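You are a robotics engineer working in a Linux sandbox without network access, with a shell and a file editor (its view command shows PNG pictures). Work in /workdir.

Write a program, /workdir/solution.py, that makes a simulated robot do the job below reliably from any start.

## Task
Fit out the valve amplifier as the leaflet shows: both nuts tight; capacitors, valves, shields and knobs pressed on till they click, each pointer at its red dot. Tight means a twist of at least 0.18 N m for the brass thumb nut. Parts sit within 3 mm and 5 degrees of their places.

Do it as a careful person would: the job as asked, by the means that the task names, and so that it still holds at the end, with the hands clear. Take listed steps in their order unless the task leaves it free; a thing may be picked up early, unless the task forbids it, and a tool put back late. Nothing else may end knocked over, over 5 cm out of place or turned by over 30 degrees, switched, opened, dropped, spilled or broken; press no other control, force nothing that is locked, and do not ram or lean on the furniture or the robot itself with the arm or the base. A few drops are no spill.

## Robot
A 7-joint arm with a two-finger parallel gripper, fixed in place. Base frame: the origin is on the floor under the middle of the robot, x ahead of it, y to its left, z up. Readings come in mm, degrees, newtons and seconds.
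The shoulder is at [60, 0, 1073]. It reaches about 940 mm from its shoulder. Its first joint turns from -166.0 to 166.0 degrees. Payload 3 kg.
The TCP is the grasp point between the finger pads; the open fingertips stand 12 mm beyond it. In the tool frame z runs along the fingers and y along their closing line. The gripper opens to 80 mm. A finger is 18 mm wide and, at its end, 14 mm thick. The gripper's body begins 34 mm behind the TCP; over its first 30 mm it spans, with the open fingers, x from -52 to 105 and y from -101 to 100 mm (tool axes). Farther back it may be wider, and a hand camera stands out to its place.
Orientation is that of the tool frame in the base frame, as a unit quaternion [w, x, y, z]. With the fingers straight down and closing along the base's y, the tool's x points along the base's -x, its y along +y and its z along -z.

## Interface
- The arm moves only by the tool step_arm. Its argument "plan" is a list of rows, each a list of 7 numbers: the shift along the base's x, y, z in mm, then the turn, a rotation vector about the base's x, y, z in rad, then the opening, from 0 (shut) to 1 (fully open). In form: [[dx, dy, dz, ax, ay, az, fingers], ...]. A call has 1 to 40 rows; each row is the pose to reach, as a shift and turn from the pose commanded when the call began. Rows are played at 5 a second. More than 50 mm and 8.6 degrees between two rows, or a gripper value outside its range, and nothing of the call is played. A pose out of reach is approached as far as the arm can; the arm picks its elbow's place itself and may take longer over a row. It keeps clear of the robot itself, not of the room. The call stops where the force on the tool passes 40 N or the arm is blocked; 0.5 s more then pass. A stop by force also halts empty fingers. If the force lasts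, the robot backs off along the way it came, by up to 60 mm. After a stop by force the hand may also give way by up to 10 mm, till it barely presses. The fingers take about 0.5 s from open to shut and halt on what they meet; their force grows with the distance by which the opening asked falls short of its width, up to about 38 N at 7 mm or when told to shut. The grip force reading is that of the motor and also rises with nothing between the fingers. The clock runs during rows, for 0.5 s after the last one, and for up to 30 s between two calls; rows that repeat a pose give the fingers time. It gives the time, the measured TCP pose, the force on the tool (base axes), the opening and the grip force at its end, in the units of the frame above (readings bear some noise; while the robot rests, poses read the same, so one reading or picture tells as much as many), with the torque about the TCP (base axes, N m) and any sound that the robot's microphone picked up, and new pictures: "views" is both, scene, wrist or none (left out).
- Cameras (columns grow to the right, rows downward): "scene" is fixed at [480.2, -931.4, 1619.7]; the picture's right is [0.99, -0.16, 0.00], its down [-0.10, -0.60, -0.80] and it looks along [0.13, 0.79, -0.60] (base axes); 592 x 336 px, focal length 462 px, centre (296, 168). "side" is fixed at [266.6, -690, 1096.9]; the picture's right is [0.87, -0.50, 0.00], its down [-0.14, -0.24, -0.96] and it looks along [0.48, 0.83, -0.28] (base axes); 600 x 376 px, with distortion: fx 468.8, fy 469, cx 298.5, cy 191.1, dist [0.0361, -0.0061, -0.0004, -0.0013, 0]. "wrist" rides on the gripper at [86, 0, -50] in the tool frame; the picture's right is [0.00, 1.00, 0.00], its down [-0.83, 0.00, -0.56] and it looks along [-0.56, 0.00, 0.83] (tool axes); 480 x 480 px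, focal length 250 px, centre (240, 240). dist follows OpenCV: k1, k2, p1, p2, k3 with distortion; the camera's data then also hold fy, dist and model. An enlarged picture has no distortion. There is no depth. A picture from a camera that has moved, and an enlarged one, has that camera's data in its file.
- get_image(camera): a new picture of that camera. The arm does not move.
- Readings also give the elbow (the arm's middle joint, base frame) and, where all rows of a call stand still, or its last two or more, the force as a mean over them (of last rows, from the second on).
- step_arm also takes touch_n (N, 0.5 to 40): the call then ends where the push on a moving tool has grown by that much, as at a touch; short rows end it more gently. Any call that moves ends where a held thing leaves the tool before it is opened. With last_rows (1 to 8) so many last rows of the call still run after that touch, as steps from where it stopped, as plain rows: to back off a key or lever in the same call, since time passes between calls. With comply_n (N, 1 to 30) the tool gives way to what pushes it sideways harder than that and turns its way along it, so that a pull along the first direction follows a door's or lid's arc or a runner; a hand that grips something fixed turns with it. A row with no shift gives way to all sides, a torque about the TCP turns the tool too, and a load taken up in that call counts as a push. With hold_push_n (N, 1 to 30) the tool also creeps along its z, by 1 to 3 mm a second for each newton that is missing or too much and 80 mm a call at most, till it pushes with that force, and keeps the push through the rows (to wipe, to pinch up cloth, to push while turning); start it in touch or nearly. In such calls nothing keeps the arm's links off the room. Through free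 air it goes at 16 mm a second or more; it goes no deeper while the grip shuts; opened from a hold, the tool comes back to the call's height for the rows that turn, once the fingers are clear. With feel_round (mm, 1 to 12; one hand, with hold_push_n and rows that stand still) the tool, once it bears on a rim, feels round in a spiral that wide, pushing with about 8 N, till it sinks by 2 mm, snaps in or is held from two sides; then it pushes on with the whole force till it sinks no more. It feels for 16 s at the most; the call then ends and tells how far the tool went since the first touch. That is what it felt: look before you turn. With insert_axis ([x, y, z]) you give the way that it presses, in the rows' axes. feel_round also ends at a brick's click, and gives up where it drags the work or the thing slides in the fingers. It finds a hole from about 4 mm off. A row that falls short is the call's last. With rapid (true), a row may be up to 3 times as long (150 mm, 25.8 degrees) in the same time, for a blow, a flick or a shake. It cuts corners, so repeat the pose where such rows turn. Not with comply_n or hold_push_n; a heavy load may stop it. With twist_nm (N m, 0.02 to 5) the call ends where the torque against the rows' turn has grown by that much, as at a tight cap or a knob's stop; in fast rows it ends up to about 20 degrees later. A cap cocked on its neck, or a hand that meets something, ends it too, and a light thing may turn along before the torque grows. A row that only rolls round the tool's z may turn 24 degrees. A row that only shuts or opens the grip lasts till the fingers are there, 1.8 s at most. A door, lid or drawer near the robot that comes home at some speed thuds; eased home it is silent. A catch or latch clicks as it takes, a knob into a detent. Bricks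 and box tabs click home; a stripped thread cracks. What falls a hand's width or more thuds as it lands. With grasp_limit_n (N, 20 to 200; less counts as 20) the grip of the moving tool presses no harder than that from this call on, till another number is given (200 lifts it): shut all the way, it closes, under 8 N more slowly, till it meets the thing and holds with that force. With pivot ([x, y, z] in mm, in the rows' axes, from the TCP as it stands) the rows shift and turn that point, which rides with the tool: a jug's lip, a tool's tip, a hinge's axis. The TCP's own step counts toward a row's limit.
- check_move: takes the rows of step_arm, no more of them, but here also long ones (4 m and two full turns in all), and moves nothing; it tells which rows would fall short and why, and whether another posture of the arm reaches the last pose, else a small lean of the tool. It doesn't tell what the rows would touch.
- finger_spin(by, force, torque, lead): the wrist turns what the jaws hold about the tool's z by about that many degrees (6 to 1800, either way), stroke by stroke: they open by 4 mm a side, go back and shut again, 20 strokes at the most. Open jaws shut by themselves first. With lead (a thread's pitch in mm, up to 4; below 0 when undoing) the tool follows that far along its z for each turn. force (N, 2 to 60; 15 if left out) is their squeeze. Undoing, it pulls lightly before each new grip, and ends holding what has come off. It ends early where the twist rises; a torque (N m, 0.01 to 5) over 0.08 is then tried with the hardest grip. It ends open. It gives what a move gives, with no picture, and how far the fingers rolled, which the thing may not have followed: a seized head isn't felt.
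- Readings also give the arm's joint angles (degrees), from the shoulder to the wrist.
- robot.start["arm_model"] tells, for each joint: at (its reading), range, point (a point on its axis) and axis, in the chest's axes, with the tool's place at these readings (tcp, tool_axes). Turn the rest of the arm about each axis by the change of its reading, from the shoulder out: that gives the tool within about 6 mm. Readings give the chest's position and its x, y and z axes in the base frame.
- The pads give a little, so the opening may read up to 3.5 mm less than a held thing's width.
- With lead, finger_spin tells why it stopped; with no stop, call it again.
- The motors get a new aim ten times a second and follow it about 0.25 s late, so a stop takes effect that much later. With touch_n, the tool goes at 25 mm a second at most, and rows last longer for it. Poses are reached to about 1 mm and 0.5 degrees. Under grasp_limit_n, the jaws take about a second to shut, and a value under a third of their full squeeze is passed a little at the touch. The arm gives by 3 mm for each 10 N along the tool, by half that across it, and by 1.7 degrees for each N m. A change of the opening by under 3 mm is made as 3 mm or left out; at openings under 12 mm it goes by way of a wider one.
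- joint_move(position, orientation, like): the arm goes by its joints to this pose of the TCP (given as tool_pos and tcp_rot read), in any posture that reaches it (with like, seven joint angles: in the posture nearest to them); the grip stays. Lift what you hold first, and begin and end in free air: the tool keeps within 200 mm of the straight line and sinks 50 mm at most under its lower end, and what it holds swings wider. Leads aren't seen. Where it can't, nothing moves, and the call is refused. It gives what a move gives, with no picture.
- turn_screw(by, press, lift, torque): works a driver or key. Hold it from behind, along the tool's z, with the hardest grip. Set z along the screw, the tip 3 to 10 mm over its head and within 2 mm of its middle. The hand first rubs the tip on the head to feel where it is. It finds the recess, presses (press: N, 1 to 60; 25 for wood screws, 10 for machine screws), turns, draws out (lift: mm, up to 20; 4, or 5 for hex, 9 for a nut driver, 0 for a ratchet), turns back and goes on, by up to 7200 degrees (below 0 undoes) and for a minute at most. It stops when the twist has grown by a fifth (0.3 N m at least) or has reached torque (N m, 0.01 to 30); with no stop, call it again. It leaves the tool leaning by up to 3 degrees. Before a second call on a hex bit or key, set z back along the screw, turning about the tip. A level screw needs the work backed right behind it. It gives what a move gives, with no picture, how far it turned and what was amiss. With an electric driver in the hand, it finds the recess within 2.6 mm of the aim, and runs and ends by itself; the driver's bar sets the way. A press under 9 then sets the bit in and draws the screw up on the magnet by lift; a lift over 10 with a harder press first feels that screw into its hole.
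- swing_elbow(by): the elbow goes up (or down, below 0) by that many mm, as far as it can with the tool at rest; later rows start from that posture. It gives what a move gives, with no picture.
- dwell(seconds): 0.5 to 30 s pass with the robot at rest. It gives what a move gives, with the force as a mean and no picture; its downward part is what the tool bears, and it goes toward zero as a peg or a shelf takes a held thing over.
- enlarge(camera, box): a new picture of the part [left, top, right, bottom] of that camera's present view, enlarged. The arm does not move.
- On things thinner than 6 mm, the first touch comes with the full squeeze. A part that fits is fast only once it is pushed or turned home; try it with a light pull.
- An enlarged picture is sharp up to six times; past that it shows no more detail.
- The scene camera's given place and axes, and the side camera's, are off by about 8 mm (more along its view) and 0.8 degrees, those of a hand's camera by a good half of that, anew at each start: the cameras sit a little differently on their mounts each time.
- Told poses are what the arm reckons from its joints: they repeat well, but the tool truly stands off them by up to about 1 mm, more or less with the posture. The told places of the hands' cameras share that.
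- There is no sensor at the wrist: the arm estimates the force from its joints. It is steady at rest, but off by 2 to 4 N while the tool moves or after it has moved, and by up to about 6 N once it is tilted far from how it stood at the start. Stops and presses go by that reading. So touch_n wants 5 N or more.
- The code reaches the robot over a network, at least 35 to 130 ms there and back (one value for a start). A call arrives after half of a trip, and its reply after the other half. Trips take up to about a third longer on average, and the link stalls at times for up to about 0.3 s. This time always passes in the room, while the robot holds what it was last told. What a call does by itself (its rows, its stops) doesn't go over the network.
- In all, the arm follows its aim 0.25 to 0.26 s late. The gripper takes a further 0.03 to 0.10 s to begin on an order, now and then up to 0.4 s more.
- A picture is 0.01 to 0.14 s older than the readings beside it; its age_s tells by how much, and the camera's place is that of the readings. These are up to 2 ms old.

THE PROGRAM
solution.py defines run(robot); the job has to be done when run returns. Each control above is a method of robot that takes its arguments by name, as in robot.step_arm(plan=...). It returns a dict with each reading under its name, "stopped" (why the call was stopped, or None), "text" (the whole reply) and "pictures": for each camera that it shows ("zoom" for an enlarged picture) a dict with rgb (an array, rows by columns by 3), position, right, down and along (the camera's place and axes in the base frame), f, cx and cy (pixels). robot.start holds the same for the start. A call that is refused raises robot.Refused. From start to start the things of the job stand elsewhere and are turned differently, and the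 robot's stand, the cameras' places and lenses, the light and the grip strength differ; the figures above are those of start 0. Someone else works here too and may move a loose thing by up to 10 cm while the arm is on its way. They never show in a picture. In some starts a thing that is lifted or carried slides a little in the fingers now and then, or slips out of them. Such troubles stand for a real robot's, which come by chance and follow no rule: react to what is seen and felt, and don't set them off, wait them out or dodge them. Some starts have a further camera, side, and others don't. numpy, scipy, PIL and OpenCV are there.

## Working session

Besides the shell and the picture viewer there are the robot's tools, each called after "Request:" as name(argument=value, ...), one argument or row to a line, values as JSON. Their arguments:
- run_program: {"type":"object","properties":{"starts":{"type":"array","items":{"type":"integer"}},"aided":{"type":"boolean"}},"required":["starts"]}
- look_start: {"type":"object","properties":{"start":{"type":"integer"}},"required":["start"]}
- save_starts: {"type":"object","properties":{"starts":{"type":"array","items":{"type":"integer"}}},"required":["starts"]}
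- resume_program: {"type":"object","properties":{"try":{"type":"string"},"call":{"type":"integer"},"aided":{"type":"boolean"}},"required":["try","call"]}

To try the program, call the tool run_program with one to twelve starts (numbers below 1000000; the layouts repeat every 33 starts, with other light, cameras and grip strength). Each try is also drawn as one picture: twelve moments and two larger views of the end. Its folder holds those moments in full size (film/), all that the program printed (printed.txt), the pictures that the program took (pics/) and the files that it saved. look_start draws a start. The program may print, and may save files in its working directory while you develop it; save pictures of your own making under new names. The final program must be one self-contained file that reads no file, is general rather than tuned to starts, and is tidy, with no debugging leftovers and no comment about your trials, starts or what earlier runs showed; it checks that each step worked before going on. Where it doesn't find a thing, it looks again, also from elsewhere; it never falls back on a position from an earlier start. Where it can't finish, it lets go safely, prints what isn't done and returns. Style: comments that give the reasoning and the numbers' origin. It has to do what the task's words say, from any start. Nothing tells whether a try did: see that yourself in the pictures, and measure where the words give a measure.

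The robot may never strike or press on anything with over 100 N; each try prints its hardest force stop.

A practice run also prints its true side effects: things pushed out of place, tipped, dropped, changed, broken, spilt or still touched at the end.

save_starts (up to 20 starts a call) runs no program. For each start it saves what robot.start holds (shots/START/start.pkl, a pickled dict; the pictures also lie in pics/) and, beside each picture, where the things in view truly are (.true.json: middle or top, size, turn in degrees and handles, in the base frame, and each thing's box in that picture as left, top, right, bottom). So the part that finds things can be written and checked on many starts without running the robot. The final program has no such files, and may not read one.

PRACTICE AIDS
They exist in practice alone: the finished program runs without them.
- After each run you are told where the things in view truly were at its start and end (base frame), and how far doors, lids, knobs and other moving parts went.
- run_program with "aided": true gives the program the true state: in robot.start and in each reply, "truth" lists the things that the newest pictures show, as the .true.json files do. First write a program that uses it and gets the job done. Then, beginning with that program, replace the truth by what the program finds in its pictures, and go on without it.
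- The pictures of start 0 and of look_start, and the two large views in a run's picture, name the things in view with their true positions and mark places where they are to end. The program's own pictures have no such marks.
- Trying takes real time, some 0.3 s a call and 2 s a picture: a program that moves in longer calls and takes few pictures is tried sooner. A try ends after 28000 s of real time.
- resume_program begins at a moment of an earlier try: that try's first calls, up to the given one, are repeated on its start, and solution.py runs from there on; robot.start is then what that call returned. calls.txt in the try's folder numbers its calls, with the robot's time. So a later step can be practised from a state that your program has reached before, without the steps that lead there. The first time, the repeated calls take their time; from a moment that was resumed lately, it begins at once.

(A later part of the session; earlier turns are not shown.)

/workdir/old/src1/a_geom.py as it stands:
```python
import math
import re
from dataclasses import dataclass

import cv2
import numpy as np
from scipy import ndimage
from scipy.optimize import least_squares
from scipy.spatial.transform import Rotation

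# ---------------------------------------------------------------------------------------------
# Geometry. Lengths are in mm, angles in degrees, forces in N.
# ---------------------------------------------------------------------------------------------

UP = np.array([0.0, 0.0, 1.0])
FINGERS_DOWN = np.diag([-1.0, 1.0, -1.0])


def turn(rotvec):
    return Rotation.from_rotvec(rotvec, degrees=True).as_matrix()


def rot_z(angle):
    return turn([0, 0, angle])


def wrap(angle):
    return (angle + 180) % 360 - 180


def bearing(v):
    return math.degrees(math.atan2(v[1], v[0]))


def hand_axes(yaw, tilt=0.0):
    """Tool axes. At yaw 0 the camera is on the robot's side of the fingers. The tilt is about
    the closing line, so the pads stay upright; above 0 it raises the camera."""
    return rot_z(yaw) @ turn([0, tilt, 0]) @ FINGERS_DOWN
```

```bash
cd /workdir; cat src/i_job.py
```

```text
# ---------------------------------------------------------------------------------------------
# The job
# ---------------------------------------------------------------------------------------------

# Push fits take up to 25 N, and the force reading may be 4 N off.
PUSH = 30
# The nuts need 0.18 N m; the margin covers the noise of the twist's reading.
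TWIST = 0.25
# Parts are carried slowly (mm and degrees a row), so that one that slips is not flung.
CARRY = dict(pace=15, swing=5)


class Job:
    def __init__(self, robot):
        self.arm = Arm(robot)
        self.scene = Scene()
        self.lookout = Lookout(self.arm, self.scene)
        self.held_gap = None
        self.doubt = None
        self.drawn_tray = None

    # ----- the fingers -----

    def grasp(self, part, tcp, yaw, tilt):
        """From above the part, goes down round it and shuts the fingers."""
        arm, scene, kind = self.arm, self.scene, part.kind
        top = part.surface()[:, 2].max()
        arm.travel((tcp * FLAT + max(top + 20, tcp[2] + 5) * UP, yaw, tilt), pace=20, rest=1)
        arm.move((tcp, yaw, tilt), pace=5, touch_n=7)
        log('down', arm.tcp - tcp, arm.reply['stopped'])
        if arm.tcp[2] > tcp[2] + 2.5:
            raise Trouble(f"the hand met something over the {kind.name}")
        # The shield's wall is thin and gives in a hard grip.
        arm.grip(0, grasp_limit_n=20 if kind is SHIELD else 200)
        log('gripped', arm.gap, arm.reply['gripper_force'], arm.reply['wrist_force'])
        # The pads give by up to 3.5 mm, and some parts are narrower here than at their widest.
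        if not -8 < arm.gap - 2 * kind.radius < 2:
            gap = arm.gap
            arm.grip(max(gap + 6, jaws_for(kind)))
            raise Trouble(f"the fingers shut to {gap} mm, not on a {kind.name}")
        scene.loose.remove(part)
        scene.hold, self.held_gap, arm.clicked = Hold.of(part, tcp, yaw, tilt), arm.gap, False

    def check_hold(self):
        if self.arm.gap < self.held_gap - 6:
            raise Trouble(f"the {self.scene.hold.kind.name} has slipped out")

    def carry(self, tcp, yaw, tilt, **options):
        """Lifts the held part and takes it to high over that pose."""
        high = self.scene.safe_height(np.linspace(self.arm.lean[1], tilt, 5))
        self.lookout.go_over(tcp * FLAT + high * UP, yaw, tilt, **CARRY, **options)
        self.check_hold()

    def let_go(self, least_height):
        """Opens and rises, carefully till the fingers are clear. Returns the part as it was left."""
        arm, scene = self.arm, self.scene
        part, scene.hold = scene.hold.part(arm.tcp, arm.axes), None
        # A part that has slid up in the fingers is not as deep as they are.
        part.foot[2] += max(0, least_height - part.surface()[:, 2].min())
        self.doubt = part
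        arm.grip(jaws_for(part.kind) - 2)
        clear = part.surface()[:, 2].max() + 18
        if arm.move(arm.aim * FLAT + max(clear, arm.aim[2] + 10) * UP, pace=5, touch_n=8):
            log('caught', arm.gap, arm.reply['wrist_force'], arm.tcp)
            arm.grip(jaws_for(part.kind) + 8)
        arm.travel(arm.aim * FLAT + (clear + 10) * UP, pace=15)
        return part

    def set_down(self, tcp, yaw, tilt):
        """Sets the held part down in a tray and looks at how it has come to rest."""
        arm, scene = self.arm, self.scene
        self.carry(tcp, yaw, tilt)
        arm.travel((tcp + 10 * UP, yaw, tilt), **CARRY)
        # The part may have slid in the fingers, so the floor is felt for.
        spare = scene.headroom(tcp, hand_axes(yaw, tilt), jaws_for(scene.hold.kind)) - 1
        if arm.move(tcp - min(3, spare) * UP, pace=2, touch_n=5):
            arm.move(arm.aim + 0.5 * UP)
        log('set down', arm.tcp - tcp, arm.reply['wrist_force'], spare)
        self.check_hold()
        part = self.let_go(scene.ground(tcp)[2])
        if part.lean < 20:
            part = Part(part.kind, scene.ground(part.foot))
        score, seen = self.lookout.inspect(part, [part.kind])
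        if score < SEEN_FAIRLY:
            raise Trouble(f"the {part.kind.name} didn't stay where it was put")
        scene.loose.append(seen)
        self.doubt = None

    # ----- getting at a part -----

    def shift(self, part):
        """Moves a part that has fallen over or is hemmed in to a free spot, upright if that can be
        done in one go; or, if it can't be taken, the nearest of its neighbours that can."""
        near = [other for other in self.scene.loose if apart(other.middle, part.middle) < 140]
        for one in sorted(near, key=lambda other: apart(other.middle, part.middle)):
            plan = self.scene.plan_shift(one)
            log('shift', one.kind.name, one.middle, one.lean, bearing(one.axis), plan)
            if plan:
                (tcp, yaw, tilt), there = plan
                self.doubt, self.arm.opening = one, jaws_for(one.kind)
                self.lookout.go_over(tcp * FLAT + self.scene.safe_height([tilt]) * UP, yaw, tilt)
                self.grasp(one, tcp, yaw, tilt)
                self.set_down(*there)
                return
        raise Trouble(f"there is no way to take the {part.kind.name}")

    def slide_tray(self, tray, distance):
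        """Pinches the tray's near rim and slides it by so much along its own x."""
        arm, scene, lookout = self.arm, self.scene, self.lookout
        self.find_tray_again(tray)
        yaw, options = tray.pose[3] + 90, []
        for y in range(-40, 41, 4):
            # The fingertips end 2.5 mm over the tray's floor.
            tcp = tray.at((RIM_WIDTH / 2 - TRAY_HALF[0], y), 14.5)
            points = np.concatenate([thing.surface() for thing in scene.screens()])
            options.append((min(clearance(points, tcp, hand_axes(yaw), 22), 8) - abs(y) / 50, tcp))
        room, tcp = best_first(options)[0]
        log('pinch', room, tcp)
        if room < 0:
            raise Trouble("there is no room to take hold of the tray")
        arm.opening = 22
        lookout.go_over(tcp + 22 * UP, yaw, 0, pace=20)
        if arm.move((tcp, yaw, 0), pace=5, touch_n=6):
            raise Trouble("the hand met something over the tray's rim")
        arm.grip(0, grasp_limit_n=200)
        log('pinched', arm.gap)
        if abs(arm.gap - RIM_WIDTH) < 3:
            arm.move(tcp + rot_z(tray.pose[3]) @ [distance, 0, 0], pace=5, touch_n=20)
        shift = (arm.aim - tcp) * FLAT
        arm.grip(20)
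        arm.travel(arm.aim + 30 * UP, pace=8)
        for part in scene.loose:
            if tray.covers(part.middle):
                part.foot = part.foot + shift
        tray.pose[:3] += shift

    def find_tray_again(self, tray):
        views = [self.lookout.view_of(tray.pose[:3], yaw, 0, 330) for yaw in (-30, 60)]
        if self.lookout.track_tray(views, tray.pose[:3]) is not tray:
            raise Trouble("a tray is not where it was")

    def draw_within_reach(self, part):
        """A tray's far corner may lie beyond a hand that leans by 20 degrees; then the tray is drawn
        nearer, as far as needed. Returns whether it was."""
        for tray in self.scene.trays:
            if tray.covers(part.foot):
                tcp, away = part.at(part.kind.grip), rot_z(tray.pose[3])[:, 0]
                axes = hand_axes(tray.pose[3] + 20, -20)
                distance = next((d for d in range(0, 80, 5) if spare_reach(tcp - d * away, axes) > 2), 80)
                if distance:
                    self.drawn_tray = self.drawn_tray or (tray, tray.pose.copy())
                    self.slide_tray(tray, -max(distance, 20))
                    return True
        return False

    def put_tray_back(self):
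        tray, home = self.drawn_tray
        while apart(tray.pose, home) > 10:
            self.slide_tray(tray, tray.local(home[:3])[0])
            self.find_tray_again(tray)

    def choose(self, kind, place):
        """A part of this kind that stands where the hand can take it, and the hand's yaw and tilt.
        One that lies on the deck comes first, as it may be in the way; then the nearest."""
        scene = self.scene
        for _ in range(12):
            part = min((part for part in scene.loose if part.kind is kind), key=lambda part: (
                not scene.chassis.covers(part.middle), not part.upright, apart(part.middle, scene.chassis.pose[:3])))
            if part.upright:
                room, yaw, tilt = scene.plan_fitting(part, place)
                log('plan', kind.name, room, yaw, tilt)
                if (room < 6 or abs(tilt) > 20) and self.draw_within_reach(part):
                    continue
                if room > 0.5:
                    return part, yaw, tilt
            self.shift(part)
        raise Trouble(f"the {kind.name} can't be got at")

    def take(self, kind, place):
        """Takes a part of this kind. Returns the hand's yaw, counted from the chassis', at which it
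        has to be fitted, or None where any will do."""
        arm, scene, lookout = self.arm, self.scene, self.lookout
        part, yaw, tilt = self.choose(kind, place)
        self.doubt, arm.opening = part, jaws_for(kind)
        lookout.go_over(part.at(kind.height + 30), yaw, tilt)
        spy()
        view = lookout.close_look(part)
        pointer = None
        if kind is KNOB:
            pointer = find_pointer(view, part.foot)
            room, yaw, tilt = scene.plan_fitting(part, place, pointer)
            log('pointer', pointer, room, yaw, tilt)
            if room < 0.5:
                self.shift(part)
                return self.take(kind, place)
            lookout.go_over(part.at(kind.height + 30), yaw, tilt)
            pointer = find_pointer(lookout.close_look(part), part.foot)
            log('pointer again', pointer)
        self.grasp(part, part.at(kind.grip), yaw, tilt)
        return None if pointer is None else yaw - pointer

    # ----- fitting -----

    def bring(self, place, keyed_yaw):
        """Carries the held part to just over its fitting."""
        arm, scene = self.arm, self.scene
        hold, kind = scene.hold, scene.hold.kind
        for _ in range(4):
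            _, room, yaw = scene.seat_yaw(kind, place, hold.tilt)
            log('bring', room, yaw, keyed_yaw)
            if keyed_yaw is not None:
                yaw += wrap(keyed_yaw + scene.chassis.pose[3] - yaw)
            self.carry(*hold.upright_at(scene.chassis.at(place), yaw), views="wrist")
            spy()
            if self.lookout.track_chassis(arm.view):
                arm.travel(hold.upright_at(scene.chassis.at(place, kind.entry + 7), yaw), **CARRY)
                self.check_hold()
                return
        raise Trouble("the chassis doesn't keep its place")

    def foot_height(self, tcp):
        return self.scene.hold.part(tcp, self.arm.axes).foot[2] - self.scene.chassis.pose[2]

    def lower(self):
        """Lowers the held part till it bears. Returns its foot's height over the deck."""
        arm = self.arm
        arm.move(arm.aim - (self.foot_height(arm.aim) - self.scene.hold.kind.seat + 3) * UP, pace=4, touch_n=6)
        self.check_hold()
        log('lowered', self.foot_height(arm.tcp), arm.reply['wrist_force'], arm.reply['stopped'], arm.clicked)
        return self.foot_height(arm.tcp)

    def put_on(self):
        """Puts the held part on its fitting, feeling for the way in where it meets a rim."""
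        arm, kind = self.arm, self.scene.hold.kind
        # A shield would slide in the light grip; it is pushed home once it has been let go.
        firm = kind.clicks and kind is not SHIELD
        height = self.lower()
        for width in (2, 3):
            if not arm.clicked and height > kind.mouth - 3:
                height = self.foot_height(arm.press(PUSH if firm else 12, feel_round=width))
                log('felt', width, height, arm.clicked, arm.reply['wrist_force'], arm.reply['text'].split('\n')[-3:])
                self.check_hold()
        if not arm.clicked and height > kind.mouth - 3:
            raise Trouble(f"the {kind.name} doesn't go onto its fitting")
        if firm and not arm.clicked:
            height = self.foot_height(arm.press(PUSH))
            log('pressed', height, arm.clicked)

    def press_top(self, part):
        """Pushes a part home with the shut fingertips, which leave it free to right itself.
        Returns whether it is home."""
        arm, kind = self.arm, part.kind
        top = part.at(kind.height + 12)
        _, _, yaw = self.scene.best_yaw(self.scene.obstacles(top, part), top, 0, 0, yaws_for(top))
        arm.opening, arm.clicked = 0, False
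        self.lookout.go_over(top + (kind.mouth - kind.seat + 4) * UP, yaw, 0)
        if not arm.move(top - 4 * UP, pace=3, touch_n=6):
            arm.travel(top + 18 * UP, pace=15)
            return False
        height = arm.press(PUSH)[2] - 12 - kind.height - self.scene.chassis.pose[2]
        log('pressed top', height, arm.clicked)
        arm.travel(top + 18 * UP, pace=15)
        return arm.clicked or height < kind.seat + 1

    def tighten(self):
        """Runs the nut down its thread of 1 mm pitch, with a light grip till the thread has caught.
        It is tight when the twist rises to the mark twice running."""
        rises = 0
        for force in (20, *[40] * 7):
            reply = self.arm.spin(by=1080, force=force, torque=TWIST, lead=1.0)
            log('spun', self.arm.tcp[2] - self.scene.chassis.pose[2], self.arm.yaw, reply['stopped'], reply['text'].split('\n')[-3:])
            rises = rises + 1 if "rose to the torque" in reply["text"] else 0
            if rises == 2:
                return
        raise Trouble("the thumb nut doesn't get tight")

    def set_pointer(self, place):
        """Looks at a fitted knob's pointer, and turns the knob if that is off its red dot."""
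        arm, scene = self.arm, self.scene
        for _ in range(3):
            view, seen = self.lookout.seat_look(KNOB, place)
            knob = seen or scene.seated(KNOB, place)
            off = wrap(find_pointer(view, knob.foot) - scene.chassis.pose[3])
            log('pointer off', off)
            if abs(off) < 3:
                return
            over, yaw, tilt = arm.aim, arm.yaw, arm.lean[1]
            tcp = scene.chassis.at(place, KNOB.seat + KNOB.grip)
            arm.move((tcp, yaw, tilt), pace=5, touch_n=7)
            arm.grip(0)
            arm.move((tcp, yaw - np.clip(off, -15, 15), tilt), swing=2, twist_nm=0.3)
            arm.grip(jaws_for(KNOB) - 2)
            arm.travel(arm.aim + 10 * UP, (over, yaw, tilt), pace=10)
        raise Trouble("a knob's pointer is off its red dot")

    def begun(self, kind, place):
        """A part that is on this fitting already, though not known to be home."""
        seat = self.scene.seated(kind, place)
        return next((part for part in self.scene.loose if part.kind is kind and part.upright
                     and apart(part.foot, seat.foot) < 2.5 and part.foot[2] < self.scene.chassis.pose[2] + kind.mouth - 3), None)

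    def fit(self, kind, place):
        arm, scene, lookout = self.arm, self.scene, self.lookout
        part = self.doubt = self.begun(kind, place)
        if part is None:
            self.bring(place, self.take(kind, place))
            self.put_on()
        else:
            _, _, yaw = scene.seat_yaw(kind, place, 0)
            arm.opening, arm.clicked = jaws_for(kind), False
            lookout.go_over(part.at(kind.height + 30), yaw, 0)
            if kind is NUT:
                self.grasp(part, part.at(kind.grip), yaw, 0)
            else:
                scene.loose.remove(part)
        if scene.hold:
            try:
                if kind is NUT:
                    self.tighten()
            finally:
                self.let_go(scene.seated(kind, place).foot[2])
        if not kind.clicks:
            _, seen = lookout.seat_look(kind, place)
            home = seen and abs(seen.foot[2] - scene.seated(kind, place).foot[2]) < 2
        else:
            lookout.seat_look(kind, place)  #DEV
            home = arm.clicked or self.press_top(scene.seated(kind, place))
        if not home:
            raise Trouble(f"the {kind.name} is not home")
        if kind is KNOB:
            self.set_pointer(place)
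        scene.fitted.append((kind, place))
        self.doubt = None
        log('DONE', kind.name, place)

    # ----- the whole -----

    def put_aside(self):
        """Empties the hand, into a tray if it still holds its part."""
        arm, scene = self.arm, self.scene
        if scene.hold and arm.gap < self.held_gap - 6:
            self.doubt, scene.hold = scene.hold.part(arm.tcp, arm.axes), None
            self.doubt = Part(self.doubt.kind, scene.ground(self.doubt.foot))
        if scene.hold:
            spots = scene.free_spots(None)
            pose = next(filter(None, (scene.plan_setting_down(scene.hold, lean, spots)
                                      for lean in (0, 6, 12, 90, -90, 100))), None)
            if pose is None:
                raise Trouble(f"there is no free spot for the {scene.hold.kind.name}")
            self.set_down(*pose)

    def recover(self, kind):
        """Gets the hand empty and finds again what a trouble has left in doubt."""
        self.put_aside()
        doubt, self.doubt = self.doubt, None
        if doubt:
            if doubt in self.scene.loose:
                self.scene.loose.remove(doubt)
            self.lookout.search(doubt.kind, doubt.middle, [doubt])
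        if self.scene.missing(kind) > 0:
            self.lookout.search(kind, self.scene.chassis.at(TRAY_SIDES[kind in (TRANSFORMER, DISC, NUT, KNOB)]))

    def insist(self, step, *arguments):
        """Tries a step till it works, ten times at the most."""
        for tries_left in range(9, -1, -1):
            try:
                return step(*arguments)
            except (Trouble, self.arm.robot.Refused) as trouble:
                print(f"Trouble: {trouble}.")
                log('TROUBLE', trouble)
                if not tries_left:
                    raise

    def step(self, kind, place):
        self.recover(kind)
        self.fit(kind, place)

    def do(self):
        self.insist(self.lookout.calibrate)
        self.insist(self.lookout.take_stock)
        self.do_rest()  #DEV

    def do_rest(self):  #DEV
        for kind in KINDS:
            for place in kind.places:
                if (kind, place) in self.scene.fitted: continue  #DEV
                checkpoint(self)
                self.insist(self.step, kind, place)
        if self.drawn_tray:
            self.insist(self.put_tray_back)

    def stand_clear(self):
        self.put_aside()
        self.lookout.aim_at(self.scene.chassis.pose[:3], 0, 0, 380)


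def run(robot):
    job = Job(robot)
    for step in (job.do, job.stand_clear):
        try:
            step()
        except (Trouble, robot.Refused) as trouble:
            print(f"Given up: {trouble}.")
    left = [kind.name for kind in KINDS for place in kind.places if (kind, place) not in job.scene.fitted]
    print("Not fitted: " + ", ".join(left) + "." if left else "The amplifier is fitted out.")
```

```bash
cd /workdir; cat src/h_look.py src/f_arm.py
```

```text
# ---------------------------------------------------------------------------------------------
# Looking about
# ---------------------------------------------------------------------------------------------

# Where the trays stand, roughly, in the chassis' frame: the valves' tray and the other.
TRAY_SIDES = [(-10, 320), (-10, -320)]
# In close views a part scores from 0.55 up, a wrong pose of it or anything else up to 0.45.
SEEN_WELL, SEEN_FAIRLY = 0.58, 0.47


class Lookout:
    """Takes the hand over the scene and keeps what is known of it up to date."""

    def __init__(self, arm, scene):
        self.arm, self.scene = arm, scene
        self.white = None
        self.tried = []

    def go_over(self, tcp, yaw, tilt, **options):
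        """Up, across and down to the TCP."""
        arm = self.arm
        z = max(self.scene.safe_height(np.linspace(arm.lean[1], tilt, 5)), min(arm.aim[2], tcp[2]))
        stations = [(tcp * FLAT + max(z, tcp[2]) * UP, yaw, tilt)]
        if arm.aim[2] < z - 3:
            stations.insert(0, arm.aim * FLAT + z * UP)
        if tcp[2] < z - 1:
            stations.append(tcp)
        arm.travel(*stations, **options)

    def aim_at(self, point, yaw, tilt, distance, **options):
        """Puts the point in the middle of the camera's gaze, or as near to that as the arm reaches.
        The yaw counts from the point's bearing."""
        yaw += bearing(point - SHOULDER)
        axes = hand_axes(yaw, tilt)
        tcp = point - axes @ (distance * GAZE + MOUNT_AT)
        if self.scene.chassis:
            tcp += axes @ GAZE * max(0, self.scene.safe_height([tilt]) - tcp[2]) / (axes @ GAZE)[2]
        while spare_reach(tcp, axes) < 10:
            tcp += 0.01 * (SHOULDER - tcp) * FLAT
        if self.scene.chassis:
            self.go_over(tcp, yaw, tilt, **options)
        else:
            self.arm.travel((tcp, yaw, tilt), **options)

    def view_of(self, *aim):
        self.aim_at(*aim, views="wrist")
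        return self.arm.view

    # ----- the chassis and the trays -----

    def find_chassis(self):
        """Looks down on the bench from high up, at one place after another."""
        scene = self.scene
        heights = [scene.chassis.pose[2]] if scene.chassis else range(700, 900, 15)
        for x, y in ((660, 100), (620, -200), (620, 380), (480, 100), (760, 100)):
            view = self.view_of(np.array([x, y, SHOULDER[2] - 280]), 0, 0, 430)
            pose, share = find_deck(view, heights, [scene.hold.part(view.tcp, view.tool_axes)] if scene.hold else [])
            log('chassis', pose, share)
            if share > 0.55:
                scene.chassis = make_chassis(pose)
                return
        raise Trouble("the chassis is not to be seen")

    def calibrate(self):
        """The camera sits some mm off its told place. Views of the deck with the hand turned
        and tilted in several ways tell that error, since the deck stays where it is."""
        scene = self.scene
        for _ in range(3):
            self.find_chassis()
            middle = scene.chassis.pose[:3]
            views = [self.view_of(middle, *aim) for aim in
                     ((0, 0, 240), (-75, 20, 250), (0, -20, 230), (85, 20, 250), (160, 0, 240), (160, 20, 210))]
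            error, pose, share = solve_mount(views, [find_deck(view, [middle[2]])[0] for view in views])
            log('calibrated', error, pose, share)
            if share > 0.8:
                self.arm.mount_error, scene.chassis = error, make_chassis(pose)
                self.white = deck_colour(views, scene.chassis)
                return
        raise Trouble("the views of the chassis don't agree")

    def track_chassis(self, view):
        """Brings the chassis' place up to date. Returns whether it is about where it was."""
        scene = self.scene
        before, others = scene.chassis.pose, scene.parts() + [scene.hold.part(view.tcp, view.tool_axes)]
        pose, share = align([view], deck_drawing, level_pose, before, (4, 2, 1, 1), others, [3, 3, 0.3, 1])
        log('deck', pose - before, share)
        if share < 0.55:
            self.find_chassis()
            return False
        scene.chassis = make_chassis(pose)
        return apart(pose, before) < 4

    def track_tray(self, views, middle):
        """Finds the tray near that middle, anew if it is known. Returns it, or None."""
        scene = self.scene
        pose, share = find_tray(views, self.white, middle * FLAT + (scene.bench + TRAY_FLOOR) * UP, scene.screens())
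        log('tray', pose, share)
        if share < 0.45:
            return None
        for tray in scene.trays:
            if tray.covers(pose[:3]):
                tray.pose = pose
                return tray
        scene.trays.append(make_tray(pose, RINGS * bool(scene.chassis.local(pose[:3])[1] > 0)))
        return scene.trays[-1]

    # ----- the parts -----

    def candidates(self, views, kind, ground, weight, fallen):
        """Guesses at parts of this kind that aren't known yet, with their scores, the best first."""
        known, screens = self.scene.parts(), self.scene.screens()
        weight = weight.astype(float)
        for part in known:
            weight[part.contains(ground + 8 * UP, 4)] = 0
        scored = []
        for axis in [UP] + [-UP] * bool(fallen and kind.headlong):
            for guess in standing_candidates(views, self.white, kind, axis, ground, weight, screens):
                scored.append(fit_part(views, self.white, guess, screens, (3, 1.5, 1), (5, 1, 0.01)))
        if fallen:
            for guess in lying_candidates(views, self.white, kind, ground, weight, screens):
                scored.append(fit_part(views, self.white, guess, screens, (4, 2, 1), (4, 4, 10)))
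        found = []
        for score, part in best_first((share * tint, part) for part, share, tint in scored):
            if not part.clashes(known + [other for _, other in found]):
                found.append((score, part))
        return found

    def take_stock(self):
        """Finds the trays and the parts that stand in them."""
        scene = self.scene
        for side, yaws in zip(TRAY_SIDES, ((60, -30), (20, -60))):
            middle = scene.chassis.at(side, TRAY_FLOOR - DECK_HEIGHT)
            views = [self.view_of(middle, yaw, 0, 360) for yaw in yaws]
            tray = self.track_tray(views, middle)
            if tray is None:
                continue
            ground = grid(tray.pose[:3], 190, 2.5)
            for kind in self.wanted():
                for score, part in self.candidates(views, kind, ground, tray.covers(ground, -kind.radius), False):
                    # Wood grain and shadows score under a third, parts more.
                    if score > 0.36 and scene.missing(kind) > 0:
                        scene.loose.append(Part(kind, part.foot * FLAT + tray.pose[2] * UP))
                        log('found', kind.name, part.foot, score)

    def wanted(self):
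        """The small valve is the least distinct, so it is sought among what the others leave."""
        return [kind for kind in sorted(KINDS, key=lambda kind: kind is SMALL_VALVE) if self.scene.missing(kind) > 0]

    def inspect(self, guess, kinds):
        """The score and pose of a part of one of these kinds about at the guess, from close views."""
        scene, arm = self.scene, self.arm
        # Views from both ends of a lying part tell best which way round it is.
        along = (bearing(guess.axis) - bearing(guess.middle - SHOULDER) + 90) % 180 - 90 if guess.lean % 180 > 20 else 0
        views = []
        for yaw, tilt in ((along, -20), (along + 90, 0), (min(along + 180, 180) if along < 45 else -90, -20)):
            self.aim_at(guess.middle, yaw, tilt, 200)
            views.append(arm.zoom(guess.corners(16)))
        score, part = best_first(refine(views, self.white, Part.round(kind, guess.middle, guess.axis), scene.screens())
                                 for kind in kinds)[0]
        log('inspected', guess.kind.name, guess.middle, guess.lean, '->', part.kind.name, part.middle, part.lean, bearing(part.axis), score)
        for view in views: keep('inspect', view=view, kind=part.kind.name, foot=part.foot, axis=part.axis, guess=(guess.kind.name, guess.foot, guess.axis), others=[(p.kind.name, p.foot, p.axis) for p in scene.parts()])
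        surface = part.surface()
        shown = np.mean([view.shows(surface, scene.screens()) for view in views])
        sunk = np.mean(surface[:, 2] < scene.ground(surface)[:, 2] - 3)
        log('   shown', shown, 'sunk', sunk)
        return score * (shown > 0.3 and sunk < 0.06 and not part.clashes(scene.parts())), self.settled(part)

    def settled(self, part):
        """A part that nearly stands, stands; and on the ground, if it nearly does."""
        if part.kind in (TRANSFORMER, DISC) and part.lean > 90:
            part = part.reversed()
        if abs(part.axis[2]) > math.cos(math.radians(5)):
            part = Part.round(part.kind, part.middle, np.sign(part.axis[2]) * UP)
            over = part.middle[2] - part.kind.height / 2 - self.scene.ground(part.middle)[2]
            part.foot = part.foot - over * (abs(over) < 2) * UP
        return part

    def survey(self, middle, guesses=()):
        """Pictures of all round the middle: what is known to be there is checked, and what is
        missing is sought, first at the guesses."""
        scene = self.scene
        middle = scene.ground(middle)
        views = [self.view_of(middle, yaw, 0, 330) for yaw in (-70, 30, 130)]
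        spy()
        for view in views: keep('survey', view=view, middle=middle)
        for tray in list(scene.trays):
            if tray.covers(middle, 20):
                self.track_tray(views, tray.pose[:3])
        guesses = [(1.0, guess) for guess in guesses]
        for part in list(scene.loose):
            screens = scene.screens(part)
            if apart(part.middle, middle) < 200 and any(v.shows(part.middle[None], screens)[0] for v in views):
                seen, share, tint = fit_part(views, self.white, part, screens, (3, 1.5, 1), (5, 1, 0.01))
                log('known', part.kind.name, part.foot, apart(seen.foot, part.foot), share, tint)
                if share * tint < 0.33 or apart(seen.foot, part.foot) > 3:
                    scene.loose.remove(part)
                    guesses.append((share * tint, part))
        ground = scene.ground(grid(middle, 170, 2.5))
        weight = np.ones(ground.shape[:2])
        for places, radius, _ in FITTINGS[1:]:
            for place in places:
                weight[apart(ground, scene.chassis.at(place)) < radius / 2] = 0
        for kind in self.wanted():
            found = self.candidates(views, kind, ground, weight, True)
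            log('candidates', kind.name, [(round(float(s), 2), p.middle.round().tolist(), round(p.lean)) for s, p in found[:5]])
            # Far from the chassis and the trays lie leaflet, cables and the bench's edge.
            guesses += best_first((score if any(slab.covers(part.middle, 45) for slab in scene.trays + [scene.chassis])
                                   else score / 2, part) for score, part in found)[:scene.missing(kind) + 2]
        self.follow_up([guess for score, guess in best_first(guesses) if score > 0.12])

    def follow_up(self, guesses):
        """Inspects the guesses in turn. A part that is seen well counts at once, one that is seen
        fairly only if no better one turns up."""
        scene, fair = self.scene, []
        for guess in guesses:
            tried = any(g.kind is guess.kind and apart(g.middle, guess.middle) < 8 and g.axis @ guess.axis > 0.9
                        for g in self.tried)
            if scene.missing(guess.kind) > 0 and not tried and not guess.clashes(scene.parts()):
                self.tried.append(guess)
                # Parts of about one size may be taken for one another from afar.
                score, part = self.inspect(guess, [k for k in self.wanted() if abs(k.height - guess.kind.height) < 13])
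                if score > SEEN_WELL:
                    scene.loose.append(part)
                elif score > SEEN_FAIRLY:
                    fair.append((score, part))
        for _, part in best_first(fair):
            if scene.missing(part.kind) > 0 and not part.clashes(scene.parts()):
                scene.loose.append(part)

    def search(self, kind, near, guesses=()):
        """Surveys round that place, then the trays, the deck and the bench about them, the nearest
        first, till all parts of this kind are found."""
        scene = self.scene
        self.tried = []
        spots = [scene.chassis.at((x, y)) for x in (-130, 90) for y in (-480, -240, 0, 240, 480)]
        spots = [scene.chassis.at(side) for side in TRAY_SIDES + [(0, 0)]] + spots
        for spot in [near] + sorted(spots, key=lambda spot: apart(spot, near)):
            self.survey(spot, guesses)
            guesses = ()
            if scene.missing(kind) <= 0:
                return
        raise Trouble(f"a {kind.name} is not to be found")

    def close_look(self, part):
        """Brings a standing part's place up to date from an enlarged picture, which it returns."""
        view, kind = self.arm.zoom(part.corners(10)), part.kind
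        # The black ring round a valve's foot is much clearer than its glass.
        for tray in self.scene.trays:
            for places, radius, height in tray.posts:
                if any(apart(tray.at(place), part.foot) < 5 for place in places):
                    kind = replace(kind, inside=(*kind.inside, [(radius, 0, 1, 1), (radius, height, 1, None)]))
        seen, share, tint = fit_standing(view, self.white, Part(kind, part.foot), self.scene.screens(part))
        log('close', part.kind.name, seen.foot, seen.foot - part.foot, share, tint)
        keep('close', kind=part.kind.name, view=view, foot=seen.foot)
        # A glint can bleach the colours, but then the outline is there in full.
        if share * tint < 0.25 and share < 0.85:
            raise Trouble(f"the {part.kind.name} is not where it was")
        part.foot = seen.foot
        return view

    def seat_look(self, kind, place):
        """An enlarged picture of a part on its fitting, and the part as seen there, or None."""
        part = self.scene.seated(kind, place)
        view = self.arm.zoom(part.corners(8))
        seen, share, tint = fit_part([view], self.white, part, self.scene.parts(), (4, 2, 1, 0.6), (0.4, 3, 0.01))
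        log('seat', kind.name, seen.foot - part.foot, share, tint)
        keep('seat', kind=kind.name, view=view, foot=seen.foot)
        return view, seen if share > 0.6 else None


class Trouble(Exception):
    """A step didn't go as meant."""


class Arm:
    """Moves the hand between poses given as TCP, yaw and tilt, and takes its pictures.

    The TCP's reading is noisier than the told place of the camera and stands a millimetre or so off
    it. So all places are in the camera's terms, and the pose that the arm aims at is reckoned from
    the last picture and the rows since; only after a stop is it taken from the reading."""

    def __init__(self, robot):
        self.robot = robot
        self.mount_error = np.zeros(6)
        self.offsets = []
        self.clicked = False
        self.note(robot.start)
        self.opening = self.gap

    def note(self, reply, aim=None):
        self.reply = reply
        self.gap, self.push = reply["finger_gap"], reply["wrist_force"][2]
        # A push fit snaps as it goes home and pops as it comes off.
        for line in re.findall(r"heard:.*", reply["text"]):
            for sound in re.findall(r"snap|click|pop", line):
                self.clicked = sound != "pop"
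        if "wrist" in reply.get("pictures", {}):
            self.picture = reply["pictures"]["wrist"]
            self.view = View(self.picture, self.mount_error, self.gap)
            self.offsets.append(reply["tool_pos"] - self.view.tcp)
            aim = self.view.tcp, self.view.tool_axes
        self.tcp = reply["tool_pos"] - np.median(self.offsets or [np.zeros(3)], axis=0)
        w, x, y, z = reply["tcp_rot"]
        self.read_axes = Rotation.from_quat([x, y, z, w]).as_matrix()
        self.set_aim(*(aim if aim and not reply.get("stopped") else (self.tcp, self.read_axes)))
        return reply

    def set_aim(self, tcp, axes):
        self.aim, self.axes = tcp, axes
        # The last joint tells which of the yaws 360 degrees apart the hand is at.
        about = bearing(tcp - SHOULDER) - self.reply["joint angles"][6]
        self.yaw = about + wrap(bearing(axes[:, 1]) - 90 - about)
        self.lean = Rotation.from_matrix(rot_z(-self.yaw) @ axes @ FINGERS_DOWN).as_rotvec(degrees=True)

    def play(self, poses, **options):
        plan = [[*(tcp - self.aim).tolist(), *Rotation.from_matrix(axes @ self.axes.T).as_rotvec().tolist(),
                 float(min(self.opening / 80, 1))] for tcp, axes in poses]
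        return self.note(self.robot.step_arm(plan=plan, **options), poses[-1])["stopped"]

    def move(self, *stations, pace=40, swing=8, rest=2, views=None, **options):
        """Through the stations (TCP, or TCP, yaw and tilt), at up to pace mm and swing degrees a row.
        Each leg eases in and out, so that the lagging arm doesn't cut the corners. Returns why the
        move was stopped, if it was."""
        at, yaw, lean = self.aim, self.yaw, self.lean
        poses = []
        for station in stations:
            to, to_yaw, to_lean = station, yaw, lean
            if isinstance(station, tuple):
                to, to_yaw, to_lean = station[0], station[1], np.array([0, station[2], 0])
            angle = abs(to_yaw - yaw) + np.linalg.norm(to_lean - lean)
            n = math.ceil(max(np.linalg.norm(to - at) / pace, angle / swing))
            shares = np.cumsum([0.3, 0.7, *[1] * (n - 2), 0.7, 0.3, 0]) / n if n > 1 else [1, 1]
            poses += [(at + t * (to - at), rot_z(yaw + t * (to_yaw - yaw)) @ turn(lean + t * (to_lean - lean))
                       @ FINGERS_DOWN) for t in shares]
            at, yaw, lean = to, to_yaw, to_lean
        poses += poses[-1:] * rest
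        while poses:
            now, poses = poses[:40], poses[40:]
            if views and not poses:
                options["views"] = views
            stopped = self.play(now, **options)
            if stopped:
                return stopped
        return None

    def travel(self, *stations, **options):
        """A move through free air, where a stop or falling short is a trouble."""
        stopped = self.move(*stations, **options)
        if stopped:
            raise Trouble(f"the arm was stopped on its way ({stopped.split(';')[0]})")
        goal = stations[-1][0] if isinstance(stations[-1], tuple) else stations[-1]
        off = np.linalg.norm(goal - self.tcp), Rotation.from_matrix(self.axes.T @ self.read_axes).magnitude()
        if off[0] > 2 or off[1] > math.radians(1.5):
            log('off', goal - self.tcp, np.degrees(off[1]))
            self.set_aim(self.tcp, self.read_axes)
        if off[0] > 8 or off[1] > math.radians(5):
            raise Trouble("the arm fell short of its aim")

    def grip(self, opening, **options):
        self.opening = opening
        self.play([(self.aim, self.axes)] * 3, **options)

    def press(self, force, **options):
        """Pushes straight down with that force, and takes the push off again. The arm gives 0.3 mm
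        a newton, so it aims that much deeper than it stands. Returns where it got to."""
        stopped = self.play([(self.aim, self.axes)] * 8, hold_push_n=force, insert_axis=[0, 0, -1], **options)
        deepest = self.tcp
        if not stopped:
            self.set_aim(deepest - 0.3 * self.push * UP, self.read_axes)
            self.move(deepest - 0.5 * UP, rest=0)
        return deepest

    def spin(self, **options):
        reply = self.note(self.robot.finger_spin(**options))
        self.opening = self.gap
        return reply

    def zoom(self, points):
        """An enlarged picture of the square round these points."""
        right, down, along = (self.axes @ MOUNT_AXES).T
        told = dict(self.picture, position=self.aim + self.axes @ MOUNT_AT, right=right, down=down, along=along)
        uv = View(told, self.mount_error, self.gap).project(points)
        half = int(np.clip(np.ptp(uv, axis=0).max() / 2 + 4, 40, 240))
        u, v = np.clip((uv.min(0) + uv.max(0)) / 2, half, 480 - half).astype(int).tolist()
        reply = self.robot.enlarge(camera="wrist", box=[u - half, v - half, u + half, v + half])
        view = View(reply["pictures"]["zoom"], self.mount_error, self.gap)
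        self.set_aim(view.tcp, view.tool_axes)
        return view
```

```bash
cd /workdir; cat src/g_scene.py src/e_hand.py src/a_geom.py
```

```text
# ---------------------------------------------------------------------------------------------
# What is known to be where, and how the hand can get at it.
# ---------------------------------------------------------------------------------------------

@dataclass
class Hold:
    """A part in the fingers: its foot in tool axes, and the hand's tilt at which it stands upright."""
    kind: Kind
    foot: np.ndarray
    tilt: float

    @classmethod
    def of(cls, part, tcp, yaw, tilt):
        axis = part.axis @ rot_z(yaw)
        return cls(part.kind, (part.foot - tcp) @ hand_axes(yaw, tilt),
                   wrap(tilt - math.degrees(math.atan2(axis[0], axis[2]))))

    def part(self, tcp, axes):
        return Part(self.kind, tcp + axes @ self.foot, axes @ hand_axes(0, self.tilt)[2])

    def upright_at(self, foot, yaw):
        """The hand's pose that has the part upright with its foot there."""
        return foot - hand_axes(yaw, self.tilt) @ self.foot, yaw, self.tilt


def jaws_for(kind):
    """The opening with which the fingers go round a part: 6 mm to spare on each side."""
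    return 2 * kind.radius + 12


class Scene:
    def __init__(self):
        self.chassis = None
        self.trays = []
        self.loose = []
        self.fitted = []
        self.hold = None

    @property
    def bench(self):
        return self.chassis.pose[2] - DECK_HEIGHT

    def seated(self, kind, place):
        return Part(kind, self.chassis.at(place, kind.seat))

    def parts(self, but=None):
        return [part for part in self.loose if part is not but] + [self.seated(*one) for one in self.fitted]

    def screens(self, but=None):
        """What can hide a thing from the camera."""
        return [self.chassis] + self.parts(but)

    def missing(self, kind):
        known = self.parts() + [self.hold] * bool(self.hold)
        return len(kind.places) - sum(part.kind is kind for part in known)

    def ground(self, points, but=None):
        """The points let down onto the bench, a tray's floor, the deck or a wide part's top."""
        z = np.full(points.shape[:-1], self.bench)
        for slab in self.trays + [self.chassis]:
            z = np.where(slab.covers(points), slab.pose[2], z)
        for part in self.parts(but):
            if part.kind in (TRANSFORMER, DISC) and part.upright:
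                top = part.at(part.kind.height)
                z = np.where(apart(points, top) < part.kind.radius, np.maximum(z, top[2]), z)
        return points * FLAT + z[..., None] * UP

    def obstacles(self, near, but=None, within=150):
        points = np.concatenate([thing.surface() for thing in self.trays + self.screens(but)])
        return points[(apart(points, near) < within) & (points[:, 2] > near[2] - 45)]

    def headroom(self, tcp, axes, gap, but=None):
        corners = hand_corners(tcp, axes, gap)
        return (corners - self.ground(corners, but))[:, 2].min()

    def safe_height(self, tilts):
        """The TCP's height at which the hand, at these tilts, and what it holds pass 15 mm over
        everything. A part that is lost may stand anywhere, so the tallest there can be counts."""
        lost = [self.chassis.pose[2] + kind.height for kind in KINDS if self.missing(kind) > 0]
        top = max([self.chassis.pose[2] + FITTINGS[0][2]] + lost + [p.surface()[:, 2].max() for p in self.parts()])
        below = [hand_corners(np.zeros(3), hand_axes(0, tilt), 0) for tilt in tilts]
        if self.hold:
            below += [self.hold.part(np.zeros(3), hand_axes(0, tilt)).surface() for tilt in tilts]
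        return top + 15 - np.concatenate(below)[:, 2].min()

    # ----- taking a part that stands, and fitting it -----

    @staticmethod
    def best_yaw(points, tcp, tilt, gap, yaws):
        """The best of the hand's yaws at this tilt, as (merit, room, yaw): room counts up to 12 mm,
        its first 4 mm threefold, and a yaw near the last joint's middle a little."""
        best = (-99.0, -99.0, 0.0)
        for yaw in yaws:
            axes = hand_axes(yaw, tilt)
            if spare_reach(tcp, axes) > 0:
                room = clearance(points, tcp, axes, gap)
                merit = min(room, 12) - 2 * max(0, 4 - room) - abs(yaw - bearing(tcp - SHOULDER)) / 60
                best = max(best, (merit, room, yaw))
        return best

    def seat_yaw(self, kind, place, tilt):
        """The best yaw at the seat. What lies under the part is not in the hand's way."""
        seat = self.chassis.at(place, kind.seat)
        tcp = seat + kind.grip * UP
        points = self.obstacles(tcp)
        points = points[(apart(points, seat) > kind.radius + 1) & (points[:, 2] > seat[2] + 1)]
        return self.best_yaw(points, tcp, tilt, jaws_for(kind) - 4, yaws_for(tcp))

    def plan_fitting(self, part, place, pointer=None):
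        """The least room that the hand has at the part or at its seat, and its yaw and tilt for
        taking the part. The hand stays upright where it can."""
        kind = part.kind
        tcp = part.at(kind.grip)
        points = self.obstacles(tcp, part)
        points = points[(apart(points, tcp) > kind.radius + 1) & (points[:, 2] > part.foot[2] + 1)]
        best = (-999.0, -99.0, 0.0, 0.0)
        # Beside the lowest parts, tilted fingers would meet the floor.
        for tilt in (0, -5, 5, -10, 10, -15, 15, -20, 20, -25, 25) if kind.grip > 15 else (0,):
            if best[0] > 12 - 0.3 * abs(tilt):
                break
            merit_there, room_there, yaw = self.seat_yaw(kind, place, tilt)
            # A knob has to be taken with the hand at the right angle to its pointer.
            along = None if pointer is None else yaw + pointer - self.chassis.pose[3]
            merit, room, yaw = self.best_yaw(points, tcp, tilt, jaws_for(kind), yaws_for(tcp, along=along))
            best = max(best, (min(merit, merit_there) - 0.3 * abs(tilt), min(room, room_there), yaw, tilt))
        return best[1:]

    # ----- taking a part however it lies, and setting it down in a tray -----

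    def grasps(self, part):
        """The hand's poses that can take the part, the best first. The closing line is level and
        square to the part's axis, so that tilting the hand swings the part toward the upright."""
        kind, gap, found = part.kind, jaws_for(part.kind), []
        points, own = self.obstacles(part.middle, part, 230), part.surface()
        if abs(part.axis[2]) > 0.998:
            yaws = yaws_for(part.middle, 20)
        else:
            yaws = [yaw for back in (0, 180) for yaw in yaws_for(part.middle, along=bearing(part.axis) + back)]
        for yaw, tilt, waist in itertools.product(yaws, range(-30, 53, 4), kind.waists):
            axes = hand_axes(yaw, tilt)
            # The pads still cover the part's axis with the TCP up to 9 mm over it.
            for rise in (0, 2, 4, 6, 9):
                tcp = part.at(waist) + rise * UP
                if self.headroom(tcp, axes, gap, part) > 1:
                    room = clearance(points, tcp, axes, gap)
                    if room > 0 and spare_reach(tcp, axes) > 0 and clearance(own, tcp, axes, gap) > 2:
                        found.append((min(room, 6) - abs(tilt) / 20 - rise / 4, (tcp, yaw, tilt)))
                    break
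        return [pose for _, pose in best_first(found)]

    def free_spots(self, but):
        """The freest spots on the trays' floors, each with the free radius round it."""
        found = []
        for tray in self.trays:
            spots = grid(tray.pose[:3], 150, 10).reshape(-1, 3)
            spots = spots[tray.covers(spots, -25)]
            free = cKDTree(self.obstacles(tray.pose[:3], but, 300)[:, :2]).query(spots[:, :2])[0]
            found += zip(free, spots)
        best = []
        for free, spot in best_first(found):
            if len(best) < 8 and all(apart(spot, other) > 45 for _, other in best):
                best.append((free, spot))
        return best

    def plan_setting_down(self, hold, lean, spots, but=None):
        """The hand's pose that sets the held part down on one of the spots at that lean, or None."""
        kind, tilt, gap = hold.kind, wrap(hold.tilt + lean), jaws_for(hold.kind)
        if not -48 <= tilt <= 52:
            return None
        posed = hold.part(np.zeros(3), hand_axes(0, tilt))
        height = -posed.surface()[:, 2].min()
        needed = 1 - hand_corners(np.zeros(3), hand_axes(0, tilt), gap)[:, 2].min()
        # A squat part may be let fall the last few mm, a slender one would topple.
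        if needed > height + (5 if kind.squat or abs(lean) > 45 else 0):
            return None
        found = []
        for free, spot in spots:
            if free > apart(posed.surface(), posed.middle).max() + 8:
                points = self.obstacles(spot + height * UP, but, 230)
                # A part that is laid down heads away from the robot: so it is easiest to stand up.
                for off in range(-60, 61, 20) if lean >= -45 else (180, 160, 140, -90):
                    yaw = bearing(spot - SHOULDER) + off
                    tcp = spot - rot_z(yaw) @ posed.middle * FLAT + max(height, needed) * UP
                    axes = hand_axes(yaw, tilt)
                    room = min(clearance(points, tcp, axes, gap), 10)
                    if room > 3 and spare_reach(tcp, axes) > 5 and self.headroom(tcp, axes, gap, but) > 0.9:
                        found.append((room + free / 20 - abs(off) / 60, (tcp, yaw, tilt)))
        return best_first(found)[0][1] if found else None

    def plan_shift(self, part):
        """A grasp and a pose for setting down that stand the part up on a free spot. Where no grasp
        allows that, it is laid there, to be stood up in a second go. None if it can't be taken."""
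        grasps, spots = self.grasps(part), self.free_spots(part)
        # A squat part that is let go at a slight lean falls onto its foot.
        for lean in (0, *(6, 12) * part.kind.squat, 90, -90, 100):
            for grasp in grasps:
                pose = self.plan_setting_down(Hold.of(part, *grasp), lean, spots, part)
                if pose:
                    return grasp, pose
        return None


# ---------------------------------------------------------------------------------------------
# The hand: what room it needs and where it reaches.
# ---------------------------------------------------------------------------------------------

# Boxes in tool axes (least and most x, y, z), from the data sheet and pictures of the hand.
HAND_BODY = [
    (-19, 19, -101, 101, -44, -34), (-21, 21, -101, 101, -55, -44),
    (-24, 24, -101, 101, -75, -55), (-30, 30, -101, 101, -100, -75),
    (-46, 46, -46, 46, -200, -85),     # wrist
    (-52, -30, -16, 16, -100, -45),    # connector
    (76, 109, -13, 13, -85, -50),      # camera
    (20, 80, -6, 6, -98, -72),         # its bracket
]
# A finger from its tip up: half width, thickness, least and most z.
FINGER = [(9, 15, -6, 12), (10, 21, -15, -6), (11, 27, -34, -15)]
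SHOULDER = np.array([60.0, 0.0, 1073.0])


def hand_boxes(gap):
    """The boxes of the body and of the finger on the tool's +y side; the hand is symmetric."""
    return HAND_BODY + [(-w, w, gap / 2, gap / 2 + t, z0, z1) for w, t, z0, z1 in FINGER]


def hand_corners(tcp, axes, gap):
    """Corners of the hand's boxes; those of the body, whose sizes are less sure, 3 mm lower."""
    corners = np.array([corner for box in hand_boxes(gap)
                        for corner in itertools.product(box[:2], box[2:4], box[4:])])
    corners = np.r_[corners, corners * [1, -1, 1]]
    return tcp + corners @ axes.T - 3 * (corners[:, 2:] <= -34) * UP


def clearance(points, tcp, axes, gap):
    """The least distance from the hand to the points, counted up to 25 mm."""
    local = (points - tcp) @ axes
    local[:, 1] = abs(local[:, 1])
    least = 25.0
    for box in hand_boxes(gap):
        out = np.maximum(np.array(box[0::2]) - local, local - np.array(box[1::2]))
        out = out[out.max(1) < least]
        if len(out):
            least = min(least, (np.linalg.norm(np.maximum(out, 0), axis=1) + np.minimum(out.max(1), 0)).min())
    return least


def spare_reach(tcp, axes):
    """How much farther the arm could stretch. From the arm's model: the wrist's centre lies 207 mm
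    behind the TCP and 88 mm off the tool's axis, and upper arm and forearm make 719 mm; the last
    11 mm of that are left unused, as the arm holds its pose badly when nearly straight."""
    to_wrist = tcp - 207 * axes[:, 2] - SHOULDER
    along = to_wrist @ axes[:, 2]
    across = np.linalg.norm(to_wrist - along * axes[:, 2])
    return 708 - math.hypot(along, across - 88)


def yaws_for(tcp, step=10, along=None):
    """The hand's yaws that the last joint allows there, or the one, if any, that heads along the
    given one. That joint reads about the TCP's bearing less the yaw, and turns from -209 to 119;
    24 degrees are spared at each end."""
    least, most = bearing(tcp - SHOULDER) + np.array([-95, 185])
    if along is None:
        return np.arange(least, most + 1, step)
    yaw = least + (along - least) % 360
    return [yaw] if yaw <= most else []
"""Fits out the valve amplifier in the leaflet's order.

All seeing is done with the hand camera: its mount is calibrated on the chassis, and every part is
found by laying its drawn outline onto the edges in the pictures. Each part is then taken, carried
over its fitting, looked at in the fingers, put on, and looked at again in its seat. A part that has
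slipped, been moved or fallen over is sought anew and, if need be, stood up before it is fitted.

Lengths are in mm, angles in degrees, forces in N.
"""
import itertools
import math
import re
from dataclasses import dataclass, field, replace

import cv2
import numpy as np
from scipy import ndimage
from scipy.optimize import least_squares
from scipy.spatial import cKDTree
from scipy.spatial.transform import Rotation

# ---------------------------------------------------------------------------------------------
# Geometry
# ---------------------------------------------------------------------------------------------

UP = np.array([0.0, 0.0, 1.0])
FLAT = np.array([1.0, 1.0, 0.0])
FINGERS_DOWN = np.diag([-1.0, 1.0, -1.0])


def turn(rotvec):
    return Rotation.from_rotvec(rotvec, degrees=True).as_matrix()


def rot_z(angle):
    c, s = math.cos(math.radians(angle)), math.sin(math.radians(angle))
    return np.array([[c, -s, 0], [s, c, 0], [0, 0, 1]])


def wrap(angle):
    return (angle + 180) % 360 - 180


def bearing(v):
    return math.degrees(math.atan2(v[1], v[0]))


def apart(a, b):
    """The distance between places, seen from above."""
    return np.linalg.norm((a - b)[..., :2], axis=-1)


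def direction(heading, lean):
    """The direction that leans so far from the upright, toward that heading."""
    return rot_z(heading) @ turn([0, lean, 0]) @ UP


def axes_along(axis):
    """Axes whose z is this direction."""
    return rot_z(bearing(axis)) @ turn([0, math.degrees(math.atan2(math.hypot(*axis[:2]), axis[2])), 0])


def hand_axes(yaw, tilt=0.0):
    """Tool axes. At yaw 0 the camera is on the robot's side of the fingers. The tilt is about
    the closing line, so the pads stay upright; above 0 it raises the camera."""
    return rot_z(yaw) @ turn([0, tilt, 0]) @ FINGERS_DOWN


def grid(middle, half, step):
    """A level square of places round the middle, as rows by columns by 3."""
    span = np.arange(-(half // step), half // step + 1) * step
    x, y = np.meshgrid(span, span, indexing="ij")
    return middle + np.dstack([x, y, 0 * x])


def crosses_box(eye, rays, low, high):
    """Which of the rays pass through the box between the eye and their ends."""
    with np.errstate(divide="ignore", invalid="ignore"):
        a, b = (low - eye) / rays, (high - eye) / rays
    enter, leave = np.minimum(a, b).max(-1), np.maximum(a, b).min(-1)
    return (enter < leave) & (enter < 1)
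```

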